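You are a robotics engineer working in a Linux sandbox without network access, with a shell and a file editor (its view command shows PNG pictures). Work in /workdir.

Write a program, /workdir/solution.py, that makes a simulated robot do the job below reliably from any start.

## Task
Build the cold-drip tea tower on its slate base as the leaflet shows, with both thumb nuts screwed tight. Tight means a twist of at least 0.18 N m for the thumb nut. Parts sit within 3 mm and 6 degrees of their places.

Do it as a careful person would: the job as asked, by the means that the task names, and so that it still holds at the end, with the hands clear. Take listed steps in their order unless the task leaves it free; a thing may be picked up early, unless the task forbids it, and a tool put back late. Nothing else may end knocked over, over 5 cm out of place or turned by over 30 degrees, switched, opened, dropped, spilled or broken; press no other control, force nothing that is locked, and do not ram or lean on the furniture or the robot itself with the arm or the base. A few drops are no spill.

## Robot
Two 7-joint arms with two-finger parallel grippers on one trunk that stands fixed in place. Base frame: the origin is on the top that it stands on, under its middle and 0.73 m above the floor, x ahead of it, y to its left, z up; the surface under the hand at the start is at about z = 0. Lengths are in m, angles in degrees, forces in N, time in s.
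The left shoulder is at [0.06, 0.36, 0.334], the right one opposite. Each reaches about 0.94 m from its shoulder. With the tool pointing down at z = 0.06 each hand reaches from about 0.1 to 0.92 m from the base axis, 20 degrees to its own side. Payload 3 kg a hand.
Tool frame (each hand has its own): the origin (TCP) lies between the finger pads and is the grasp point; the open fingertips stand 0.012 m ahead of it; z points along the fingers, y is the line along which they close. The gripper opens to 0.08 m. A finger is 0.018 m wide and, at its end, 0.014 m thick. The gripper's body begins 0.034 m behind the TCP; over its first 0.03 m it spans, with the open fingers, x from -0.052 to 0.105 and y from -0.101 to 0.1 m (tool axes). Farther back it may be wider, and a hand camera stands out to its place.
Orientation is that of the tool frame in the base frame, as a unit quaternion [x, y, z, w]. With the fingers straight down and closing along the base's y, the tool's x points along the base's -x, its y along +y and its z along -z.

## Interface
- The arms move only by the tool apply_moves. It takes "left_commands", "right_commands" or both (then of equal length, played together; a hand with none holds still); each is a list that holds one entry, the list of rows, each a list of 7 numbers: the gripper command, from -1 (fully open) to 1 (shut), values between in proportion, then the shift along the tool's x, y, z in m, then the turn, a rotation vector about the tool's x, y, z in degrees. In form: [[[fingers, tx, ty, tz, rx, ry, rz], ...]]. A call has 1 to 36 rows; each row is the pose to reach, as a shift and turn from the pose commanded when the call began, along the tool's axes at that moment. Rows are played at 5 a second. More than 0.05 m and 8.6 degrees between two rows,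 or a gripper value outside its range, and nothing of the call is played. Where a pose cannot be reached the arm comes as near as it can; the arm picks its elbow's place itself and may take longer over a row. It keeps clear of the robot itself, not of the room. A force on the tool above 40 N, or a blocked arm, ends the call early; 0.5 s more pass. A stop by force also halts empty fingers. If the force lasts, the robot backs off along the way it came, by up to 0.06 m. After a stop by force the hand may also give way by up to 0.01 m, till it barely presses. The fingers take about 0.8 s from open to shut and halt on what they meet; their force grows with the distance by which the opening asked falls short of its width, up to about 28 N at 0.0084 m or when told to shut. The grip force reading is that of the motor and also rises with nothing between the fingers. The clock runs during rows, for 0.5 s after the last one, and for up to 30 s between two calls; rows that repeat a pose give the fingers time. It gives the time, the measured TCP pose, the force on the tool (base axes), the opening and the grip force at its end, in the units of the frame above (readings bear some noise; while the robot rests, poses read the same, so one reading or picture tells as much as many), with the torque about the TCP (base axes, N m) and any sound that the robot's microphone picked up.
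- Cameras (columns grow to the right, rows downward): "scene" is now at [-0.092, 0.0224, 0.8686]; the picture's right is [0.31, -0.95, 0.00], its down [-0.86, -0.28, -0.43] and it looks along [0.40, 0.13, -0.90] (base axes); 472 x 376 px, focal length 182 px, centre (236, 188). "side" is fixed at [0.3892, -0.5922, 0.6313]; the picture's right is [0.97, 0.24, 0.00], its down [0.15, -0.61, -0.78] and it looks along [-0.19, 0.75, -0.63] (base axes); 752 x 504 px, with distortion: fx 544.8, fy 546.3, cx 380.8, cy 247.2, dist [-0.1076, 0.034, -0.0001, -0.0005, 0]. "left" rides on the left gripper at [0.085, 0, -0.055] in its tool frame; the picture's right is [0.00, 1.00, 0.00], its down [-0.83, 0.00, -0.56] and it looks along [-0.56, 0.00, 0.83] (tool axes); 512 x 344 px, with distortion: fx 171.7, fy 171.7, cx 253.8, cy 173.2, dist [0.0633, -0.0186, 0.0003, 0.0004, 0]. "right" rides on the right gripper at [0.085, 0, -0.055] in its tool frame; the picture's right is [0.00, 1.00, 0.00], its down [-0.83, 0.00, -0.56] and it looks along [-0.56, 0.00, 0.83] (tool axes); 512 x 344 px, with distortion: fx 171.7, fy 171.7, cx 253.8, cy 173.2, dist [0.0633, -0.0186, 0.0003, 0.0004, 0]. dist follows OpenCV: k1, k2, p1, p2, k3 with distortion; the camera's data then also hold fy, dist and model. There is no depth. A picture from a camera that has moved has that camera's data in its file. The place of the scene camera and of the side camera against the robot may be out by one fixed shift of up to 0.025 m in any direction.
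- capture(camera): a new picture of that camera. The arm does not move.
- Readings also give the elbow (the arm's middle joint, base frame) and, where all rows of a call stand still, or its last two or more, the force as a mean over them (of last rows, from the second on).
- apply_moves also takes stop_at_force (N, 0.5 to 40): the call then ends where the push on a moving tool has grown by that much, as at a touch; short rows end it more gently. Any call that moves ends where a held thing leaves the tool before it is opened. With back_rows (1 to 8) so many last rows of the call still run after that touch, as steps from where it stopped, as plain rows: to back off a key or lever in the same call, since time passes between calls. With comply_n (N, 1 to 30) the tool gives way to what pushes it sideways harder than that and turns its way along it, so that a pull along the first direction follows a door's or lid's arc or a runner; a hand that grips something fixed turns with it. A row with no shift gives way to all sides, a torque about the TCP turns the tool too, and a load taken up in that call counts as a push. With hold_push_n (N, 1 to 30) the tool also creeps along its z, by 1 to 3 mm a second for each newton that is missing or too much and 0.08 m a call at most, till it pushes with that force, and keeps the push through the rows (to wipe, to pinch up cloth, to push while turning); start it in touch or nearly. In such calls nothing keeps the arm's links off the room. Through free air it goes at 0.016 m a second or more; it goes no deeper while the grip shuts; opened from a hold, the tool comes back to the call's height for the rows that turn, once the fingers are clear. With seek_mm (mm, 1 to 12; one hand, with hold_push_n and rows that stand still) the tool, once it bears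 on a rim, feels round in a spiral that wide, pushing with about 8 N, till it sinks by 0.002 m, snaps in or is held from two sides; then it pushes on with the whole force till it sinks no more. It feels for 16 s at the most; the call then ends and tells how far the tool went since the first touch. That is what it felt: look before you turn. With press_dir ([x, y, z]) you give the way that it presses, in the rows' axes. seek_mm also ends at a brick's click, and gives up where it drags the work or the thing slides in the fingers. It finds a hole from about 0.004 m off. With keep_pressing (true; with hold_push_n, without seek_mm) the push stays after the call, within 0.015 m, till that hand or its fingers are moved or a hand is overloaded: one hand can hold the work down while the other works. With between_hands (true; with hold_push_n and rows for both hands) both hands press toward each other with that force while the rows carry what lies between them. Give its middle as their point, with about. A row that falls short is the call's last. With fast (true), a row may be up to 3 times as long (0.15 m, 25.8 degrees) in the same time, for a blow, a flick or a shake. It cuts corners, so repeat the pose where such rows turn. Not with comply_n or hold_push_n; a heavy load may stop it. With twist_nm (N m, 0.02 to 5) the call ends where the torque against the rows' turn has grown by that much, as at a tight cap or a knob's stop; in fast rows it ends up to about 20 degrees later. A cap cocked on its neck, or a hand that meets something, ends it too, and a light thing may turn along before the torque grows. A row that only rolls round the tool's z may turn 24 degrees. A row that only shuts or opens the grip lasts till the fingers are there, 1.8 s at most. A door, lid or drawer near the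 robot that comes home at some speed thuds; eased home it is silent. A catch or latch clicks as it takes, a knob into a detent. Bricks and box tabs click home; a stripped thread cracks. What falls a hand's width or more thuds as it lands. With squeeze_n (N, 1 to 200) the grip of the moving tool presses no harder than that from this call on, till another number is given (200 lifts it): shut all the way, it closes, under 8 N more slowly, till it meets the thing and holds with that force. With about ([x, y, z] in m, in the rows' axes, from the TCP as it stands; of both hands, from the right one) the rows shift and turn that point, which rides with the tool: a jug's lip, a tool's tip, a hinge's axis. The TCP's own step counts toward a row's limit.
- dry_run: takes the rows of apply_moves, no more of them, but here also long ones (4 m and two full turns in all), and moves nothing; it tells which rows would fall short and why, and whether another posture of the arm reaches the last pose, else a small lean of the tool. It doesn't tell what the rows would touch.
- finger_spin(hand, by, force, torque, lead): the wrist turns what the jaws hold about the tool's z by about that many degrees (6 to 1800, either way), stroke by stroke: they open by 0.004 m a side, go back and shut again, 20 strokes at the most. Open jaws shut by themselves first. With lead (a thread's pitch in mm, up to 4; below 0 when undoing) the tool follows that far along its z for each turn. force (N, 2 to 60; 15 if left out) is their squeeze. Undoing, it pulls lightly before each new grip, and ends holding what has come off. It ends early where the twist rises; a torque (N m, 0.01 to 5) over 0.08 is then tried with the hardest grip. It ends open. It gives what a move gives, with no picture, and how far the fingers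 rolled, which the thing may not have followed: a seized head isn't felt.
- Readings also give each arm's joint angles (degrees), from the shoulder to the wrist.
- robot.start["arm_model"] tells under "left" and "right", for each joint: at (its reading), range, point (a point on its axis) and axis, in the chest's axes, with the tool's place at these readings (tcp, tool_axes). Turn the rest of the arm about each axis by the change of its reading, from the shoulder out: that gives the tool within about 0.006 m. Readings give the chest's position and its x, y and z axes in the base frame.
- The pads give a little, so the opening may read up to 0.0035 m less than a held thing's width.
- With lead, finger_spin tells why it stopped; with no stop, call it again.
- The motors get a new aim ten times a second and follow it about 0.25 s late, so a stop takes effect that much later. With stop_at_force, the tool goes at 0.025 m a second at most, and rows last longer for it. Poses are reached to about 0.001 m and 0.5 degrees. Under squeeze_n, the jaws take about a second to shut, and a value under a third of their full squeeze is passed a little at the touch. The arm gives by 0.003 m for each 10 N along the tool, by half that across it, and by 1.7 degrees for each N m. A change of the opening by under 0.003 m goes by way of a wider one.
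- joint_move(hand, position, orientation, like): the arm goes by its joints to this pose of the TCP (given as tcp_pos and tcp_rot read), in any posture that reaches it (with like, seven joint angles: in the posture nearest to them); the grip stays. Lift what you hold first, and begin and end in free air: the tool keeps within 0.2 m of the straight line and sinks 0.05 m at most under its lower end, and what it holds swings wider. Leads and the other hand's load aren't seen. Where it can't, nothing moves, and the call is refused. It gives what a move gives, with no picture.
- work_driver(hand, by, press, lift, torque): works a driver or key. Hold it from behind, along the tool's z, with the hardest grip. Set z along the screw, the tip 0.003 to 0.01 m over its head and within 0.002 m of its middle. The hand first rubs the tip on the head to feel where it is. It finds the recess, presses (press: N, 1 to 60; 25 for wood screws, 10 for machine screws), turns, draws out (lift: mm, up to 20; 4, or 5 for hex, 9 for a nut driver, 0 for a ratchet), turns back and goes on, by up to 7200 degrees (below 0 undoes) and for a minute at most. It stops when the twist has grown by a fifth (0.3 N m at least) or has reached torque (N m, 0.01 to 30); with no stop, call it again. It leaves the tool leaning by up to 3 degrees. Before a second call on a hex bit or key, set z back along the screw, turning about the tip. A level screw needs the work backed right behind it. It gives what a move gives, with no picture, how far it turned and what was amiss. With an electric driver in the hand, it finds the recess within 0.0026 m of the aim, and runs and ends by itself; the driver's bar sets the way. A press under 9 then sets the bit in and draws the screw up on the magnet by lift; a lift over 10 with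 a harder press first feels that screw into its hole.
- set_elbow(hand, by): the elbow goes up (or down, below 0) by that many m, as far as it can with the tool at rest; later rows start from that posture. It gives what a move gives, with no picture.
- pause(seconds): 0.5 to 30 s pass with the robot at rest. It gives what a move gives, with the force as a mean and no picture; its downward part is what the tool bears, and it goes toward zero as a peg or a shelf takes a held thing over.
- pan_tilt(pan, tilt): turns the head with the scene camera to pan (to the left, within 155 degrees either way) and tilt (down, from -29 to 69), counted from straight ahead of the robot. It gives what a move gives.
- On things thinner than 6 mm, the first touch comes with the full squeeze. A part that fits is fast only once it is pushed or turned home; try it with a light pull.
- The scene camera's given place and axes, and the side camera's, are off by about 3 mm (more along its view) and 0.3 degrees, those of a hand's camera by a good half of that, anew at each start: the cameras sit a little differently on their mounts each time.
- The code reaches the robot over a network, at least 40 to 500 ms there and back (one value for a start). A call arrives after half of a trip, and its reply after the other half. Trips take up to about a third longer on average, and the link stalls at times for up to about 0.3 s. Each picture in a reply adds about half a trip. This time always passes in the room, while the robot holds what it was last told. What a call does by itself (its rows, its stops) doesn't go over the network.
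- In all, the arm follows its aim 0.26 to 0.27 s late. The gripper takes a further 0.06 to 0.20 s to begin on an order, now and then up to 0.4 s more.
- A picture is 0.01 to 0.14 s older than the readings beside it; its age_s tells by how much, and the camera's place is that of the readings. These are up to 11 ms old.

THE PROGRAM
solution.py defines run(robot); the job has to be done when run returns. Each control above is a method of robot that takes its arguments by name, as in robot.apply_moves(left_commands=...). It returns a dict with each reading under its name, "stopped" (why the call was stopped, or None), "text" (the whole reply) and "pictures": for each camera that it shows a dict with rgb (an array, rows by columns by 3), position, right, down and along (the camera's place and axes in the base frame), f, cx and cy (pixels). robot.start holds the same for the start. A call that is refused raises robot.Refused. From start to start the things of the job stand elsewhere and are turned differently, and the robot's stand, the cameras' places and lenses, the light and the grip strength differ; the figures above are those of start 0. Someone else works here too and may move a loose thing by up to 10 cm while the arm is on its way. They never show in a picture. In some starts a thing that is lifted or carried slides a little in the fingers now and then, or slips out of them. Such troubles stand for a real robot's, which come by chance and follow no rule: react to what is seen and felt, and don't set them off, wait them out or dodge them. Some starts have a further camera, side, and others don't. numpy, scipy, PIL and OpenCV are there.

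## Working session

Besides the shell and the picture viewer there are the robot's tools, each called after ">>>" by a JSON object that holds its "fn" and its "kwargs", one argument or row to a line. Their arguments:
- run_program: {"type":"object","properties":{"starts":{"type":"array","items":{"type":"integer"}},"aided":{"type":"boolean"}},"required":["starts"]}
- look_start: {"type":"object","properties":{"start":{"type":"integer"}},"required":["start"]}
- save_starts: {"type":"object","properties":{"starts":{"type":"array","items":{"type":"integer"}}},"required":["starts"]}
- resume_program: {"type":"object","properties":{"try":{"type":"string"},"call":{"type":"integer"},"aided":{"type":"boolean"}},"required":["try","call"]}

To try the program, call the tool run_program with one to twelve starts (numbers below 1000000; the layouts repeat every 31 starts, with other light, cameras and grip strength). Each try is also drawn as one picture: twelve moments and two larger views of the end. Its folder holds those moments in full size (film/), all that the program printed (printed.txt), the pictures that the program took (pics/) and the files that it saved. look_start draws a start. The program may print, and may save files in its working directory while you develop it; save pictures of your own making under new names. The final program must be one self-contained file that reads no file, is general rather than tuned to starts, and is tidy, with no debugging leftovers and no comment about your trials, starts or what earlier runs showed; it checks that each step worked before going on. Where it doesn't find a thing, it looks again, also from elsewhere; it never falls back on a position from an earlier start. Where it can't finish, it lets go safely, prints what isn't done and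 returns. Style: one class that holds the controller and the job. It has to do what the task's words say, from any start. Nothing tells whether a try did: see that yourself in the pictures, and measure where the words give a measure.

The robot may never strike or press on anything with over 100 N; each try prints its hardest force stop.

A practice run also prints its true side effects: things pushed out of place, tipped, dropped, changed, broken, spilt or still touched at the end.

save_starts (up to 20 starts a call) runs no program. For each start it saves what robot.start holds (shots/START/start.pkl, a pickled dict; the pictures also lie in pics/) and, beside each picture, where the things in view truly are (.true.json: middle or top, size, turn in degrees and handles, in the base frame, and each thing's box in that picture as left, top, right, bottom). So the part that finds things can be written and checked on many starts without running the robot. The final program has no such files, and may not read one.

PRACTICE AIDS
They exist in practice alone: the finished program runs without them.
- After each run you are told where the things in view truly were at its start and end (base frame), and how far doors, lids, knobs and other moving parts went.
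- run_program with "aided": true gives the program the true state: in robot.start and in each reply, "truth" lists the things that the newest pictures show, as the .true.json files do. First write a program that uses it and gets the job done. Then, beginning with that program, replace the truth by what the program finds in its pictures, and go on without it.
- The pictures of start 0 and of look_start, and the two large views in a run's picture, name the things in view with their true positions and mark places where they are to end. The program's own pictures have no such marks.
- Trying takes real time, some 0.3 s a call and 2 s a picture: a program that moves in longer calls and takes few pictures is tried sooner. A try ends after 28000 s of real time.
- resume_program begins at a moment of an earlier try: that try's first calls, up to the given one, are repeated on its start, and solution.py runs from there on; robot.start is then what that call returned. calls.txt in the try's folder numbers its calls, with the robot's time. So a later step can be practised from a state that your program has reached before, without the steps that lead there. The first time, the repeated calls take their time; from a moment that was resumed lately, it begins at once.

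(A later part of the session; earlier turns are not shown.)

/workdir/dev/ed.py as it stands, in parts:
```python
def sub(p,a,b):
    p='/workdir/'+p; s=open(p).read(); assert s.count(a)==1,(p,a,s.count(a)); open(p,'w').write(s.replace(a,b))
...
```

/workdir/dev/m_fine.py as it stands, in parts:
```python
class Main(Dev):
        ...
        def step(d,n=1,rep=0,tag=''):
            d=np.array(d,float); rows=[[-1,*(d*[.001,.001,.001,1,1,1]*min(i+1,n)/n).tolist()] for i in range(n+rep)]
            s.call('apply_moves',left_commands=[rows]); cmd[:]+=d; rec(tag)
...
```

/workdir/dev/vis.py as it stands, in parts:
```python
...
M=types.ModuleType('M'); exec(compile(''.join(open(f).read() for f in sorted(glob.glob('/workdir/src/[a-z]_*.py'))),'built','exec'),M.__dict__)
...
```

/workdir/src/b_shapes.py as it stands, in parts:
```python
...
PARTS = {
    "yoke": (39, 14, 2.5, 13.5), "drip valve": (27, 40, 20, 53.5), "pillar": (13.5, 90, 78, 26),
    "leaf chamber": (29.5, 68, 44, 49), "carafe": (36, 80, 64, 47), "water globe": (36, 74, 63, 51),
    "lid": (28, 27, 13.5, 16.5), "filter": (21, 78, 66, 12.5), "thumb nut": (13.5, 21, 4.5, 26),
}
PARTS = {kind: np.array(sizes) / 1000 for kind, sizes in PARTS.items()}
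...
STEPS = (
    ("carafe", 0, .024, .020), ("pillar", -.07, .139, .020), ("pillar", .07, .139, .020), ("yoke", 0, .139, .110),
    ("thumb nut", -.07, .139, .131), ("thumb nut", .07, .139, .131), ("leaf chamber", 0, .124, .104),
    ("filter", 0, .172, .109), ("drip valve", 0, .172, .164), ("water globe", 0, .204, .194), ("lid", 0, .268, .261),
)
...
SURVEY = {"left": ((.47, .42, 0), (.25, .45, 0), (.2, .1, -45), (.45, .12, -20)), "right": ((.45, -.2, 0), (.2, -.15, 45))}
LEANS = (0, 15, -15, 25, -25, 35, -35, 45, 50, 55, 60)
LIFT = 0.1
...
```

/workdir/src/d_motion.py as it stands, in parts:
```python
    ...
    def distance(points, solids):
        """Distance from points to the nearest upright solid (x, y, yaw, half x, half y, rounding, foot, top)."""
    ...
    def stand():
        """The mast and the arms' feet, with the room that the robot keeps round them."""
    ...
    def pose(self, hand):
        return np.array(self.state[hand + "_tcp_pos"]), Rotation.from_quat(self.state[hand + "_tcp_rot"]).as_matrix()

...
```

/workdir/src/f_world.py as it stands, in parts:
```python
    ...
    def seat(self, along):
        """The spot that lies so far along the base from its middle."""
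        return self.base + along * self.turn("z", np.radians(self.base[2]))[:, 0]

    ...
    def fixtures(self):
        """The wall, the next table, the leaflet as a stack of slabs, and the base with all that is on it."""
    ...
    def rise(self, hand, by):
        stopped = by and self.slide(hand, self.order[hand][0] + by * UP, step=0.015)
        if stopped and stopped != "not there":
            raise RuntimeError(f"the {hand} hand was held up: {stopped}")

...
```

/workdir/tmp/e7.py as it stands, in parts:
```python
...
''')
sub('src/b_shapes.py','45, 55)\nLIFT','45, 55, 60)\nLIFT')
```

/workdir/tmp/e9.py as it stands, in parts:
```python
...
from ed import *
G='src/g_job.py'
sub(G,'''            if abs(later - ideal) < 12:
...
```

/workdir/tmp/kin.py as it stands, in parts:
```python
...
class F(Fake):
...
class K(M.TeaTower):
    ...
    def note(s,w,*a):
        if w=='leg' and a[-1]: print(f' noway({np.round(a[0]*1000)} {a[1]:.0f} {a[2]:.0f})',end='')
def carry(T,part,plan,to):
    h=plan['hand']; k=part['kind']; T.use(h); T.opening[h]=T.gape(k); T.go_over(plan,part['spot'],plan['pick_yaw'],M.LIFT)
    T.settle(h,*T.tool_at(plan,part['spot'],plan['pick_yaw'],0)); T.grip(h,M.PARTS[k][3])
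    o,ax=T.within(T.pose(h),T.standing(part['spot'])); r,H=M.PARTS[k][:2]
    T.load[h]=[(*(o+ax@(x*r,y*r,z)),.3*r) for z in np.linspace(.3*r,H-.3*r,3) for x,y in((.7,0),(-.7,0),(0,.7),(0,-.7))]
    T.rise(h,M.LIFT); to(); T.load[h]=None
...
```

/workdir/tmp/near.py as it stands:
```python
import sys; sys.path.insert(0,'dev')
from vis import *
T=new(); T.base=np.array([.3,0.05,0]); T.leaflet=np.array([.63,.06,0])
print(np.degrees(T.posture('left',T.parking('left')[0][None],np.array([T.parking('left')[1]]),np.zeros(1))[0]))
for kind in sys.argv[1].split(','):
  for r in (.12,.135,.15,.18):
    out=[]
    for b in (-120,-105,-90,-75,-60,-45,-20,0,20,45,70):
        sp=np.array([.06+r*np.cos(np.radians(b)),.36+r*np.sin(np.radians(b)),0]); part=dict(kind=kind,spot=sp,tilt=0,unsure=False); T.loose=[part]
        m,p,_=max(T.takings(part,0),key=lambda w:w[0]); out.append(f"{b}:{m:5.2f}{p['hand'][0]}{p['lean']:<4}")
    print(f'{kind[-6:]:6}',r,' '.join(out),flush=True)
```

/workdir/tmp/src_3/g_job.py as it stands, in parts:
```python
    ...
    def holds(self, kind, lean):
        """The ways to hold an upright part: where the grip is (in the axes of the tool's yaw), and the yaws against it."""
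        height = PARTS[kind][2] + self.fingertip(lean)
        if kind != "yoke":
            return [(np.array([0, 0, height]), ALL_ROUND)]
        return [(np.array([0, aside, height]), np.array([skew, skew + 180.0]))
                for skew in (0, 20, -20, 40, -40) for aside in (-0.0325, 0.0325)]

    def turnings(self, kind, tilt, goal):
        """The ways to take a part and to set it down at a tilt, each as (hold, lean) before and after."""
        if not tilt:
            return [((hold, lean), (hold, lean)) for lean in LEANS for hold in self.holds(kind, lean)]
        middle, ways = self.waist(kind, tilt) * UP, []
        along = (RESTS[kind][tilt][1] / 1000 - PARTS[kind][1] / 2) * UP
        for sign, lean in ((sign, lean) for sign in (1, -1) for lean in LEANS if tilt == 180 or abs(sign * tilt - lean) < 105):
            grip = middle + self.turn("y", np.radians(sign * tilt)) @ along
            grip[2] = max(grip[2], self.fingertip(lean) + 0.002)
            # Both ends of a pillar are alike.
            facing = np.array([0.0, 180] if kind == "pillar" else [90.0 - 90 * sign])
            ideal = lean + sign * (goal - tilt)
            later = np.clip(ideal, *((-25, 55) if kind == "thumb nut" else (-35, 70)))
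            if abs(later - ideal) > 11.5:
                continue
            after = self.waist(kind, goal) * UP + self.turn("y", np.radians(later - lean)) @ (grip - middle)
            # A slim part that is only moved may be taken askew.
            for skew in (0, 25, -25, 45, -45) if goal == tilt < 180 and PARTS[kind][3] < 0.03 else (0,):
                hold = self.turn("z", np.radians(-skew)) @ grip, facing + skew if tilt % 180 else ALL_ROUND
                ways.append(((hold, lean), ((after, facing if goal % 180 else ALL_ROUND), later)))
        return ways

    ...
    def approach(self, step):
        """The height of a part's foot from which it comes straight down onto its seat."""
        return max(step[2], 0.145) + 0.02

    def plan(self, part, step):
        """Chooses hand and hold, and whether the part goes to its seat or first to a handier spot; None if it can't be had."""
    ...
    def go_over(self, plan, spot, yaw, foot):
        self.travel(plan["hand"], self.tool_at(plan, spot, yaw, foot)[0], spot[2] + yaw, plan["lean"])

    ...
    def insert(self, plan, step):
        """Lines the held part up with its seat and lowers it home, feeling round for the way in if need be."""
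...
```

```bash
cd /workdir && python3 - <<'P'
import sys; sys.path.insert(0,'dev')
from ed import *
sub('src/g_job.py',"""        if not tilt:
            return [((hold, lean), (hold, lean)) for lean in LEANS for hold in self.holds(kind, lean)]
""","""        if not tilt:
            # A leaning hand takes the part nearer to its fingertips, which leaves it more room.
            shy = {lean: np.sin(np.radians(lean)) * np.array([0.006, 0, 0.003 * np.sign(lean)]) for lean in LEANS}
            return [(((grip + shy[lean], yaws), lean),) * 2 for lean in LEANS for grip, yaws in self.holds(kind, lean)]
""")
sub('src/b_shapes.py',"LEANS = (0, 15, -15, 25, -25, 35, -35, 45, 50, 55, 60)","LEANS = (0, 15, -15, 25, -25, -30, 35, -35, 45, 50, 55, 60)")
P
OMP_NUM_THREADS=1 python3 tmp/why.py; (OMP_NUM_THREADS=1 python3 tmp/near.py "thumb nut,lid" > tmp/p1.txt &  OMP_NUM_THREADS=1 python3 tmp/near.py "drip valve,pillar" > tmp/p2.txt; wait); cat tmp/p1.txt tmp/p2.txt
```

```text
{'kind': 'thumb nut', 'spot': array([0.18, 0.39, 0.  ]), 'tilt': 0, 'unsure': False} 68
0.29 l 55 20.0 g11(s19b65) t4 f23 rm11 c4 | g21(s19b68) t37 f21 rm9 c11 | g21(s19b68) t71 f21 rm7 c11 | g21(s19b68) t104 f21 rm6 c11 [-18.  -5.  -0. 168.   1.  72.   1.]
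0.15 r 55 340.0 g9(s19b68) t4 f9 rm20 c4 | g4(s19b68) t37 f4 rm23 c2 | g4(s19b68) t71 f4 rm26 c2 | g4(s19b68) t104 f4 rm28 c2 [60. 59. 16. 68. 47. 65. 63.]
0.06 r 50 340.0 g1(s19b65) t10 f9 rm22 c1 | g4(s19b68) t43 f4 rm25 c2 | g4(s19b68) t77 f4 rm28 c2 | g4(s19b68) t110 f4 rm30 c2 [62. 57. 14. 70. 44. 63. 66.]
0.02 l 50 0.0 g0(s19b65) t10 f17 rm7 c0 | g15(s19b72) t43 f15 rm5 c7 | g15(s19b72) t77 f15 rm3 c7 | g15(s19b72) t110 f15 rm2 c7 [ -9. -10.   2. 172.  -6.  68.  -3.]
-0.12 l 60 20.0 g21(s19b65) t-2 f23 rm14 c-2 | g21(s19b68) t31 f21 rm12 c11 | g21(s19b68) t65 f21 rm10 c11 | g21(s19b68) t98 f21 rm9 c11 [-18.   0.  -0. 165.   1.  75.   0.]
-0.12 r 60 330.0 g6(s19b68) t-2 f6 rm30 c-2 | g-0(s19b68) t31 f-0 rm33 c-0 | g-0(s19b68) t65 f-0 rm36 c-0 | g-0(s19b68) t98 f-0 rm38 c-0 [56. 56. 21. 78. 56. 55. 60.]
-0.37 l 45 330.0 g-5(s19b65) t16 f4 rm2 c-5 | g-1(s19b72) t49 f-1 rm0 c-1 | g-1(s19b72) t83 f-1 rm0 c-1 | g-1(s19b72) t116 f-1 rm0 c-1 [ 66. -46. -77. 174. -52.  89.  20.]
{'kind': 'thumb nut', 'spot': array([ 0.06,  0.23, -0.  ]), 'tilt': 0, 'unsure': False} 68
0.29 l 55 230.0 g5(s17b44) t4 f10 rm10 c4 | g10(s3b12) t37 f12 rm8 c6 | g8(s4b12) t71 f12 rm6 c6 | g7(s5b12) t104 f12 rm5 c6 [108.  -6.   4. 169. -15.  71.  -6.]
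0.27 r -25 110.0 g4(s19b59) t20 f23 rm23 c4 | g4(s19b59) t53 f20 rm26 c4 | g9(s19b59) t87 f20 rm30 c9 | g9(s6b9) t120 f20 rm35 c9 [ 72.  23.  20. 133.  27.   2. -48.]
0.25 l 50 280.0 g4(s1b12) t10 f28 rm9 c4 | g21(s19b65) t43 f26 rm6 c13 | g26(s19b68) t77 f26 rm5 c13 | g26(s19b68) t110 f26 rm4 c13 [ 86.  -9.  -1. 170.   4.  69.   2.]
0.21 r 45 320.0 g4(s19b58) t16 f10 rm39 c4 | g4(s19b58) t49 f6 rm46 c3 | g4(s19b58) t83 f6 rm50 c3 | g6(s19b72) t116 f6 rm48 c3 [ 58.  26.  29. 126.  79.  25.  49.]
0.14 r -30 110.0 g2(s3b10) t11 f23 rm16 c2 | g6(s4b10) t44 f20 rm19 c6 | g11(s5b10) t78 f20 rm23 c10 | g13(s6b9) t111 f20 rm27 c10 [ 60.  27.  34. 134.  32.  -6. -55.]
-0.10 l 45 270.0 g-1(s19b65) t16 f29 rm5 c-1 | g14(s19b65) t49 f31 rm3 c14 | g31(s16b65) t83 f31 rm2 c16 | g31(s16b65) t116 f31 rm1 c16 [ 91. -13.  -0. 173.   0.  66.   0.]
-0.15 r -35 120.0 g-2(s69b65) t1 f18 rm15 c-2 | g13(s19b59) t34 f15 rm18 c8 | g15(s19b68) t68 f15 rm22 c8 | g15(s19b68) t101 f15 rm28 c8 [ 47.  32.  49. 130.  62.  -5. -99.]
[[-102.53   -0.21   -0.    114.58   -0.     65.63   -0.  ]]
mb nut 0.12 -120:-0.14l50   -105: 0.10l55   -90: 0.29l55   -75: 0.29l55   -60: 0.38r-30  -45: 0.29r55   -20: 0.29r55   0: 0.29r55   20: 0.29l55   45: 0.29l55   70: 0.29l55  
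mb nut 0.135 -120: 0.09l50   -105: 0.30r-30  -90: 0.66r-30  -75: 0.85r-25  -60: 0.96r-25  -45: 0.85r-25  -20: 0.72r-30  0: 0.69r50   20: 0.51r50   45: 0.39l50   70: 0.39l50  
mb nut 0.15 -120: 0.44l50   -105: 0.28l50   -90: 1.03r-25  -75: 1.03r-25  -60: 1.03r-25  -45: 1.03r-25  -20: 1.03r-25  0: 1.03r45   20: 0.79r45   45: 0.69l50   70: 0.69l50  
mb nut 0.18 -120: 0.87l45   -105: 0.39r50   -90: 1.03r-25  -75: 1.04r25   -60: 1.04r-15  -45: 1.05r-15  -20: 1.04r-15  0: 1.03r35   20: 1.02r45   45: 0.97l45   70: 0.98l45  
lid    0.12 -120:-0.12l55   -105: 0.15l55   -90: 0.39l60   -75: 0.59r-35  -60: 0.66r-35  -45: 0.60r55   -20: 0.62r55   0: 0.53r55   20: 0.48l60   45: 0.48l60   70: 0.48l60  
lid    0.135 -120: 0.14l55   -105: 0.41l55   -90: 0.71r-30  -75: 1.02r-30  -60: 1.03r-30  -45: 1.03r-30  -20: 0.92r50   0: 0.87r55   20: 0.78l55   45: 0.77l55   70: 0.78l55  
lid    0.15 -120: 0.52l50   -105: 0.55l50   -90: 1.03r-30  -75: 1.03r-25  -60: 1.03r-25  -45: 1.03r-25  -20: 1.03r-30  0: 1.03r50   20: 0.96r50   45: 0.89l55   70: 0.89l55  
lid    0.18 -120: 1.02l50   -105: 0.63r35   -90: 1.04r-25  -75: 1.04r-15  -60: 1.05r-15  -45: 1.05r-15  -20: 1.04r-15  0: 1.04r45   20: 1.03r45   45: 1.03l50   70: 1.03l50  
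[[-102.53   -0.21   -0.    114.58   -0.     65.63   -0.  ]]
 valve 0.12 -120:-0.16l50   -105: 0.22l55   -90: 0.35l60   -75: 0.73l60   -60: 0.79r-35  -45: 0.73l60   -20: 0.85r60   0: 0.82l60   20: 0.82l60   45: 0.73l60   70: 0.82l60  
 valve 0.135 -120: 0.05l55   -105: 0.23l50   -90: 0.67l55   -75: 1.03r-30  -60: 1.03r-30  -45: 1.03r-30  -20: 1.03r55   0: 0.91l60   20: 0.91l60   45: 0.91l60   70: 0.91l60  
 valve 0.15 -120: 0.24l55   -105: 0.51l50   -90: 1.01r-25  -75: 1.03r-30  -60: 1.03r-25  -45: 1.04r-30  -20: 1.03r50   0: 1.03r55   20: 1.03l55   45: 1.03l55   70: 1.03l55  
 valve 0.18 -120: 0.87l45   -105: 0.87r-35  -90: 1.03r-25  -75: 1.04r-15  -60: 1.05r-15  -45: 1.05r-15  -20: 1.04r-25  0: 1.04r45   20: 1.03l50   45: 1.03l50   70: 1.03l50  
pillar 0.12 -120: 0.41l60   -105: 0.40l55   -90: 0.71l60   -75: 0.63l60   -60: 0.71l60   -45: 0.63l60   -20: 0.71l60   0: 0.71l60   20: 0.71l60   45: 0.63l60   70: 0.71l60  
pillar 0.135 -120: 0.78l55   -105: 0.62l55   -90: 0.85l60   -75: 1.03r-30  -60: 1.03r-35  -45: 1.03r-35  -20: 1.02r60   0: 1.02l60   20: 1.02l60   45: 1.02l60   70: 1.02l60  
pillar 0.15 -120: 1.02l60   -105: 1.02l60   -90: 1.03r-30  -75: 1.03l60   -60: 1.04r-35  -45: 1.04r-35  -20: 1.04r60   0: 1.03l60   20: 1.03l60   45: 1.03l60   70: 1.03l60  
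pillar 0.18 -120: 1.03l60   -105: 1.03r55   -90: 1.04r-35  -75: 1.04r-35  -60: 1.05r-15  -45: 1.05r-35  -20: 1.05r-35  0: 1.05l60   20: 1.05l60   45: 1.05l60   70: 1.05l60  
```

```bash
cd /workdir && cat > tmp/kin2.py <<'E'
import sys; sys.path[:0]=['dev','tmp']
from kin import *
rng=np.random.default_rng(int(sys.argv[1]))
for i in range(int(sys.argv[2])):
    T=K(F(3,M.TeaTower)); T.base=np.array([rng.uniform(.24,.36),rng.uniform(0,.15),rng.uniform(0,180)]); T.leaflet=np.array([.63,.06,0])
    si=rng.integers(0,11); step=M.STEPS[si]; kind=step[0]; T.built=list(M.STEPS[:si])
    for h in M.HANDS: T.rise(h,max(.34-T.pose(h)[0][2],0))
    while 1:
        sp=np.array([rng.uniform(-.02,.25),rng.uniform(-.36,.54),rng.uniform(0,180)*(kind=='yoke')])
        d=min(np.hypot(sp[0]-.06,abs(sp[1])-.36),9); lo=.17 if kind=='yoke' else .108+M.PARTS[kind][0]
        if (lo<d<lo+.05 or (sp[0]<.1 and d>lo)) and T.distance(sp*(1,1,0)+.005*M.UP,[s for s in T.stand() if s[6]==0]+T.fixtures())>M.PARTS[kind][0]+(.08 if kind=='yoke' else .035) and (sp[0]>0 or abs(sp[1])<.25): break
    part=dict(kind=kind,spot=sp,tilt=0,unsure=False); T.loose=[part]; print(kind,np.round(sp*(1000,1000,1)),end=' '); t0=time.time()
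    for _ in range(6):
      try:
        p=T.plan(part,step)
        if p is None: print('NOPLAN',end=''); break
        print(f"{p['hand'][0]}{p['lean'] or ''}/{p['pick_yaw']:.0f}",end='')
        if p['relay']:
            r=p['relay']; carry(T,part,p,lambda:T.go_over(r,r['spot'],r['yaw'],M.LIFT)); part['spot']=r['spot']; print('>',end='')
        else: carry(T,part,p,lambda:T.go_over(p,T.seat(step[1]),p['put_yaw'],T.approach(step))); print(' ok',end=''); break
      except RuntimeError as e: print(' ERR',end=' '); T.load={h:None for h in M.HANDS}
    print(f' {time.time()-t0:.0f}s',flush=True)
E
sed -i "s/print(f' noway({np.round(a\[0\]\*1000)} {a\[1\]:.0f} {a\[2\]:.0f})',end='')/print(f' nw{a[0][2]*1000:.0f}',end='')/" tmp/kin.py
(OMP_NUM_THREADS=1 timeout 500 python3 tmp/kin2.py 1 40 > tmp/p1.txt 2>&1 &  (OMP_NUM_THREADS=1 python3 tmp/kin.py 24 30 10; OMP_NUM_THREADS=1 timeout 400 python3 tmp/kin2.py 2 30) > tmp/p2.txt 2>&1; wait); cat tmp/p1.txt tmp/p2.txt | cut -c1-300 | grep -E "nw|NOPLAN|FAKE|rror|JOINT|cara:"; cat tmp/p1.txt tmp/p2.txt | wc -l
```

```text
24  cara:r pill:r pill:r yoke:r nut:r nut:l55>r cham:r-15 filt:r valv:l glob:r lid:l 11s
30  cara:r-15 pill:r15 pill:r yoke:r nut:r-25>r nut:r cham:l45>r filt:r valv:l15 glob:r lid:r 14s
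10  cara:l55>r pill:l pill:r25 yoke:r nut:r nut:r cham:l55 nw161 nw161 nw161 nw161 ERR the left hand did not get through l45 nw161 nw161 nw161 nw161 ERR the left hand did not get through l45>r filt:l15 valv:r glob:l lid:l15 37s
drip valve [  15. -194.    0.] r55/160 nw137 nw137 nw137 nw137 ERR l45/40>r/50 ok 16s
filter [ -17. -184.    0.] r50/150 nw183 nw183 nw183 nw183 ERR r60/170 nw182 nw182 nw182 nw182 ERR r60/40>r/180 ok 17s
73
```

```bash
cd /workdir && cat tmp/rel2.py; OMP_NUM_THREADS=1 python3 tmp/rel2.py '0[23]*' | cut -c1-150 | tail -70
```

```text
import sys,re,glob; sys.path.insert(0,'dev')
from vis import *
from collections import defaultdict
out=defaultdict(list)
for f in sorted(glob.glob(f'/workdir/runs/{sys.argv[1]}/shots.pkl')):
    S=pickle.load(open(f,'rb')); name=f.split('/')[-2][9:]
    for i,d in enumerate(S[:-3]):
        if d['tag']!='note_hold' or S[i+1]['tag']!='line_up' or S[i+2]['tag']!='line_up': continue
        T=new(); h=d['cam']; d1,d2,d3=S[i+1:i+4]
        held=d1['belief']['held']; k=held['part']['kind']; H=M.PARTS[k][1]/2; step=M.STEPS[d1['step']]
        tr=lambda d,kind,near:min([t for t in d['truth'] if NAME.get(t['name'],t['name'])==kind],key=lambda t:np.linalg.norm(np.array(t['centre'])-near),default=None)
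        mid=lambda d,pl:(lambda p:p[0]+p[1][:,2]*H)(T.joined(d[h+'_pose'],pl))
        Rz=lambda d:T.turn('z',np.radians(T.yaw_and_lean(d[h+'_pose'][1])[0]))[:2,:2]
        m0=mid(d,held['place']); t0=tr(d,k,m0); 
        held2=d2['belief']['held']; m2=mid(d2,held2['place']); t2=tr(d2,k,m2)
        T.base=d3['belief']['base']; b=tr(d2,'base',np.r_[T.base[:2],0])
        if not(t0 and t2 and b): continue
        u=np.array([np.cos(np.radians(b['yaw'])),np.sin(np.radians(b['yaw']))]); u*=np.sign(u@T.turn('z',np.radians(T.base[2]))[:2,0])
        e_find=Rz(d).T@(held['part']['spot'][:2]-t0['centre'][:2]); e_note=Rz(d).T@(m0[:2]-t0['centre'][:2]); e_hold=Rz(d2).T@(m2[:2]-t2['centre'][:2])
        e_base=Rz(d2).T@(T.seat(step[1])[:2]-b['centre'][:2]-step[1]*u)
        n=0
        while i+2+n<len(S) and S[i+2+n]['tag'] in('line_up','insert'): n+=1
        r=np.r_[e_find,e_note,e_hold,e_base,e_hold-e_base]*1000; out[k].append(r)
        if len(sys.argv)>2 and k in sys.argv[2:]: print(name,k,h[0],held['plan']['lean'],'find',r[:2].round(1),'note',r[2:4].round(1),'hold',r[4:6].round(1),'base',r[6:8].round(1),'rel',r[8:].round(1),'tries',n)
for k,v in out.items():
    v=np.array(v); print(f'{k:13s}',len(v),'mean',v.mean(0).round(1),'sd',v.std(0).round(1))
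carafe        13 mean [-0.2  0.3 -0.1  0.2 -0.  -0.1 -0.1 -0.4  0.1  0.3] sd [0.7 0.7 0.7 0.5 0.7 0.6 0.5 0.7 0.7 0.6]
pillar        26 mean [-0.2  0.1 -0.1  0.1 -0.3  0.   0.2 -0.1 -0.4  0.1] sd [0.7 0.5 0.8 0.6 0.7 0.6 1.  0.8 0.9 0.6]
yoke          11 mean [ 0.1 -0.3  0.2  0.2 -0.   0.  -0.1 -0.2  0.   0.2] sd [0.5 0.9 0.8 0.6 0.7 0.6 0.7 0.6 0.8 0.7]
thumb nut     19 mean [-0.1 -0.2  0.1 -0.1  0.2  0.1  0.2  0.1  0.   0. ] sd [0.9 0.4 0.9 0.5 0.9 0.5 0.8 0.6 0.7 0.6]
leaf chamber  9 mean [-0.3 -0.3 -0.3 -0.2 -0.3 -0.2 -0.5 -0.2  0.1  0.1] sd [0.9 0.4 1.  0.4 0.9 0.6 0.5 0.5 1.1 0.9]
filter        8 mean [-0.4 -0.5 -0.4 -0.4 -0.2 -0.3 -0.6 -0.3  0.4  0.1] sd [0.6 0.4 0.7 0.4 0.7 0.4 0.6 0.4 0.6 0.7]
drip valve    12 mean [-3.   0.  -3.1 -0.  -2.9  0.2  0.2  0.6 -3.1 -0.4] sd [2.9 0.6 3.2 0.6 3.1 0.5 0.7 0.3 3.5 0.6]
water globe   7 mean [ 0.4 -0.   0.6 -0.   0.9  0.1 -0.1 -0.1  1.   0.2] sd [0.8 0.4 0.7 0.5 0.7 0.7 0.6 0.5 0.8 0.5]
lid           8 mean [-0.3  0.1  0.3  0.2  0.5  0.2 -0.3  0.1  0.7  0.1] sd [0.8 0.6 1.2 0.5 1.3 0.4 0.5 0.5 1.4 0.5]
```

```bash
cd /workdir && wc -l src/* && cat src/a_head.py src/b_shapes.py src/c_init.py
```

```text
   44 src/a_head.py
   84 src/b_shapes.py
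   19 src/c_init.py
  265 src/d_motion.py
  235 src/e_vision.py
  361 src/f_world.py
  357 src/g_job.py
  189 src/h_main.py
    4 src/z_run.py.txt
 1558 total
"""Builds the cold-drip tea tower with two arms and their hand cameras."""
import cv2
import numpy as np
from scipy.spatial.transform import Rotation

HANDS = ("left", "right")
SIDE = {"left": 1.0, "right": -1.0}
SHOULDER = {hand: np.array([0.06, 0.36 * SIDE[hand], 0.334]) for hand in HANDS}
LINKS = np.array([(0, 0, 0), (0, 0, 0), (0, 0, .316), (.0825, 0, 0), (-.0825, 0, .384), (0, 0, 0), (-.088, 0, .207)])
UP = np.array([0.0, 0.0, 1.0])
ALL_ROUND = np.arange(0.0, 360, 10)

# Balls that cover the right arm, and mirrored the left: link, centre in the link's frame, radius.  Link 6 is the tool.
ARM_BALLS = (
    [(0, 0, y, 0, .066) for y in (-.065, .065)]
    + [(2, 0, 0, z, .066) for z in (-.2, -.1)]
    + [(3, 0, y, 0, .068) for y in (-.05, .05)]
    + [(4, 0, 0, z, .07) for z in (-.3, -.22)]
    + [(4, 0, y, z, r) for y, z, r in ((.04, -.14, .06), (.07, -.07, .055), (.075, 0, .062), (0, 0, .062))]
    + [(5, -.088, 0, z, .058) for z in (-.01, .035)]
    + [(6, 0, 0, -.14, .05), (6, 0, .07, -.138, .034), (6, 0, -.07, -.138, .034)]
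    + [(6, 0, y, -.098, .032) for y in np.linspace(-.075, .075, 7)]
    + [(6, 0, y, -.07, .025) for y in np.linspace(-.08, .08, 7)]
    + [(6, x, y, -.044, .01) for x in (-.011, .011) for y in np.linspace(-.092, .092, 14)]
    + [(6, x, y, z, r) for y in (-.018, .018) for x, z, r in ((-.043, -.052, .0115), (-.037, -.072, .022), (-.037, -.095, .022))]
    + [(6, .094, 0, -.068, .022), (6, .065, 0, -.085, .012), (6, .045, 0, -.096, .012)]
)
# Balls of one finger: distance from its pad, place along the tool's z, radius.
FINGER_BALLS = ((.007, .004, .008), (.009, -.006, .009), (.014, -.017, .011), (.015, -.027, .012))
# Convex pieces of one finger as its camera sees them; a corner is (half width, distance from the pad, tool z).
HAND_HULLS = (((.0095, 0, .0125), (.0095, .0145, .0125), (.0095, 0, -.007), (.0095, .0145, -.007)),
              ((.0095, .008, -.005), (.0095, .0145, -.005), (.011, .016, -.028), (.011, .027, -.026)),
              ((.011, .002, -.03), (.011, .027, -.026), (.011, 0, -.038), (.011, .027, -.038)))
PALM_EDGE = np.array([0.018, 0, -0.0365])
MOUNT_SLACK = np.array([.002, .002, .002, .003, .003, .003])
CAMERA = np.array([[0.085, 0, -0.055], [-0.56, 0, 0.83]])
# How far a fit may move a thing that stands on the table, and a little more for what the arm's readings miss.
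FLAT = np.array([.002, .002, 0, 0, 0, .02])
STEADY = np.array([0, 0, .001, .002, .002, 0])
# Where a part feels for its seat, in turn: mm along the tool's x (what its camera judges worst) and y, and a yaw in degrees.
NUDGES = np.array([(0, 0, 0), (1.1, 0, 0), (-1.1, 0, 0), (0, .5, .5), (0, -.5, -.5), (.5, -1.1, .5), (-.5, 1.1, -.5),
                   (2.2, .5, 0), (-2.2, -.5, 0), (-1, -1.2, .5), (1, 1.2, -.5), (2.2, -.9, -.5), (-2.2, .9, .5),
                   (3.3, 0, 0), (-3.3, 0, 0), (0, 2.2, 1), (0, -2.2, -1), (1.6, 2.2, 0), (-1.6, -2.2, 0),
                   (1.6, -2.2, 0), (-1.6, 2.2, 0)]) * (0.001, 0.001, 1)

# Each part in mm: radius, height, lowest place of the fingertips on it, width between the pads.
PARTS = {
    "yoke": (39, 14, 2.5, 13.5), "drip valve": (27, 40, 20, 53.5), "pillar": (13.5, 90, 78, 26),
    "leaf chamber": (29.5, 68, 44, 49), "carafe": (36, 80, 64, 47), "water globe": (36, 74, 63, 51),
    "lid": (28, 27, 13.5, 16.5), "filter": (21, 78, 66, 12.5), "thumb nut": (13.5, 21, 4.5, 26),
}
PARTS = {kind: np.array(sizes) / 1000 for kind, sizes in PARTS.items()}
# The leaflet's steps: the part, its place along the base, and the height of its foot as it enters and at rest.
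STEPS = (
    ("carafe", 0, .024, .020), ("pillar", -.07, .139, .020), ("pillar", .07, .139, .020), ("yoke", 0, .139, .110),
    ("thumb nut", -.07, .139, .131), ("thumb nut", .07, .139, .131), ("leaf chamber", 0, .124, .104),
    ("filter", 0, .172, .109), ("drip valve", 0, .172, .164), ("water globe", 0, .204, .194), ("lid", 0, .268, .261),
)
TABLE = (-0.05, 0.68, -0.47, 0.66)
# Where each camera stands to see the whole table: x, y, yaw.
SURVEY = {"left": ((.47, .42, 0), (.25, .45, 0), (.2, .1, -45), (.45, .12, -20)), "right": ((.45, -.2, 0), (.2, -.15, 45))}
LEANS = (0, 15, -15, 25, -25, -30, 35, -35, 45, 50, 55, 60)
LIFT = 0.1
# The nuts: the height of a tight one's foot, the height of the grip on it, and its thread's lead in mm.
NUT_TIGHT, NUT_GRIP, LEAD = 0.124, 0.144, 1.25

# What the cameras see of each thing: a colour and its drums, in mm.  A drum is (x, half length, half width, radius,
# foot, top); a negative radius makes it a hole.
SHAPES = {
    "base": {"grey": [(0, 99.7, 59.8, 0, 0, 20)],
             "brass": [(0, 0, 0, 36.4, 22, 23), (0, 0, 0, -33.6, 22, 23), (-70, 0, 0, 3.7, 20, 138), (70, 0, 0, 3.7, 20, 138)]},
    "carafe": {"dark": [(0, 0, 0, 23.7, 67.8, 80)]},
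    "pillar": {"wood": [(0, 0, 0, 13.3, 1.5, 8.3), (0, 0, 0, 9.6, 8.3, 82.8), (0, 0, 0, 13.3, 82.8, 89.5)]},
    "yoke": {"wood": [(0, 0, 0, 39, 0, 14), (0, 70, 0, 17, 0, 14), (0, 0, 0, -26, 0, 14)]},
    "thumb nut": {"brass": [(0, 0, 0, 9.7, 0, 5.6), (0, 0, 0, 13.4, 5.6, 18.8), (0, 0, 0, 11.6, 18.8, 20.2),
                            (0, 0, 0, 9.5, 20.2, 21.6)]},
    "leaf chamber": {"dark": [(0, 0, 0, 24.9, 65, 68)], "cork": [(0, 0, 0, 29, 20.2, 32.5)]},
    "filter": {"white": [(0, 0, 0, 20.6, 4.3, 7.8)]},
    "drip valve": {"solid": [(0, 0, 0, 20.5, 0, 9.2), (0, 0, 0, 26.9, 9.2, 40.6)]},
    "water globe": {"dark": [(0, 0, 0, 25.7, 64.2, 73.7)]},
    "lid": {"wood": [(0, 0, 0, 22, 0, 8.6), (0, 0, 0, 27.9, 8.6, 12), (0, 0, 0, 8.5, 12, 27)]},
}
# How each thing is told from the rest: the step of the search in mm, the yaws to try, and level loops of
# (colour, share of the loop that shows it, or below 0 that must not, x, half length, half width, radius, height).
SIGNS = {
    "base": (12, range(0, 180, 12), [("grey", .8, 0, 90, 50, 0, 20), ("grey", -.6, 0, 100, 60, 12, 12)]),
    "leaflet": (10, range(-12, 13, 3), [("pale", .9, -88, 0, 205, 0, 14), ("pale", -.8, -106, 0, 205, 0, 0),
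                                        ("pale", .9, -50, 0, 205, 0, 80)]),
    "carafe": (4, [0], [("dark", .8, 0, 0, 0, 22.5, 76), ("dark", -.9, 0, 0, 0, 11, 76), ("green", .3, 0, 0, 0, 23, 71),
                        ("blue", -.4, 0, 0, 0, 23, 71), ("wood", -.5, 0, 0, 0, 22.5, 76)]),
    "pillar": (5, [0], [("wood", .9, 0, 0, 0, 9, 88), ("wood", .9, 0, 0, 0, 4, 60), ("wood", .9, 0, 0, 0, 4, 30),
                        ("wood", .9, 0, 0, 0, 8, 5), ("wood", -.9, 0, 0, 0, 21, 88), ("wood", -.9, 0, 0, 0, 26, 5)]),
    "yoke": (7, range(0, 180, 12), [("wood", .9, 0, 0, 0, 32.5, 12), ("wood", -.8, 0, 0, 0, 10, 7),
                                    ("wood", .9, -62, 16, 0, 8, 12), ("wood", .9, 62, 16, 0, 8, 12),
                                    ("wood", -.6, 0, 50, 0, 52, 7)]),
    "thumb nut": (5, [0], [("brass", .9, 0, 0, 0, 3, 15), ("brass", .9, 0, 0, 0, 9.5, 15), ("brass", -.3, 0, 0, 0, 24, 12),
                           ("table", .7, 0, 0, 0, 24, 12)]),
    "leaf chamber": (4, [0], [("dark", .7, 0, 0, 0, 23.5, 66), ("cork", .5, 0, 0, 0, 27.5, 27), ("cork", -.8, 0, 0, 0, 39, 27),
                              ("wood", -.4, 0, 0, 0, 23.5, 66), ("grey", -.6, 0, 0, 0, 20, 40), ("wood", -.4, 0, 0, 0, 10, 27)]),
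    "filter": (6, [0], [("white", .8, 0, 0, 0, 15, 5), ("white", -.6, 0, 0, 0, 29, 3)]),
    "drip valve": (6, [0], [("grey", .8, 0, 0, 0, 21, 40), ("grey", .8, 0, 0, 0, 9, 40), ("grey", -.6, 0, 0, 0, 36, 38),
                            ("solid", .9, 0, 0, 0, 21, 14)]),
    "water globe": (4, [0], [("dark", .7, 0, 0, 0, 24.5, 71), ("dark", -.9, 0, 0, 0, 12, 71), ("blue", .25, 0, 0, 0, 25, 68),
                             ("green", -.6, 0, 0, 0, 25, 68), ("wood", -.5, 0, 0, 0, 24.5, 71)]),
    "lid": (6, [0], [("wood", .9, 0, 0, 0, 22, 11), ("wood", .9, 0, 0, 0, 9, 11), ("wood", -.6, 0, 0, 0, 38, 9)]),
}

# The tilts at which a fallen part comes to rest; for each, in mm, the height of its middle and the grip's place on its axis.
RESTS = {
    "carafe": {90: (36, 79)}, "pillar": {90: (13.5, 88)}, "thumb nut": {90: (13.5, 17), 180: (10.5, 12)},
    "filter": {101: (14, 74)}, "water globe": {58: (36, 78)},
}
# How fallen parts look, by kind and tilt.  A last number tilts a loop.
SHAPES.update({
    ("carafe", 90): {"green": [(0, 0, 0, 24, 68, 77.5)]},
    ("filter", 101): {"pale": [(0, 0, 0, 20.6, 1, 7), (0, 0, 0, 2.3, 7, 67), (0, 0, 0, 6.2, 67, 78)]},
})
SIGNS.update({
    ("carafe", 90): (5, range(0, 360, 15), [("green", .6, 33, 0, 0, 23.5, 36, 90), ("green", -.6, 12, 0, 20, 1, 36),
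                                            ("dark", .4, -38, 0, 0, 29, 36, 90)]),
    ("pillar", 90): (7, range(0, 180, 12), [("wood", .9, 0, 36, 0, 4, 13), ("wood", -.5, 0, 40, 0, 22, 10),
                                            ("table", .7, 0, 40, 0, 22, 10)]),
    ("filter", 101): (5, range(0, 360, 10), [("pale", .8, -33, 0, 0, 13, 20, 101), ("pale", .7, 32, 0, 0, 3, 8),
                                             ("pale", .5, 0, 22, 0, 1, 14), ("table", .8, 10, 18, 0, 15, 10),
                                             ("pale", -.4, -33, 0, 0, 32, 20)]),
    ("water globe", 58): (5, range(0, 360, 15), [("blue", .6, 26, 0, 0, 25.5, 52, 58), ("blue", -.6, -5, 0, 0, 12, 33),
                                                 ("table", .6, 0, 0, 0, 55, 30)]),
})


class TeaTower:
    def __init__(self, robot):
        self.robot = robot
        self.state = dict(robot.start)
        self.limits = np.radians(robot.start["arm_model"]["left"]["range"])
        self.order = {hand: self.pose(hand) for hand in HANDS}
        self.opening = {hand: 0.08 for hand in HANDS}
        self.load = {hand: None for hand in HANDS}
        self.mount = {hand: np.zeros(6) for hand in HANDS}
        self.leaflet = None
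        self.base = None
        self.loose = []
        self.built = []
        self.held = None
        self.barred = []
        self.decoys = []
        self.upset = set()
```

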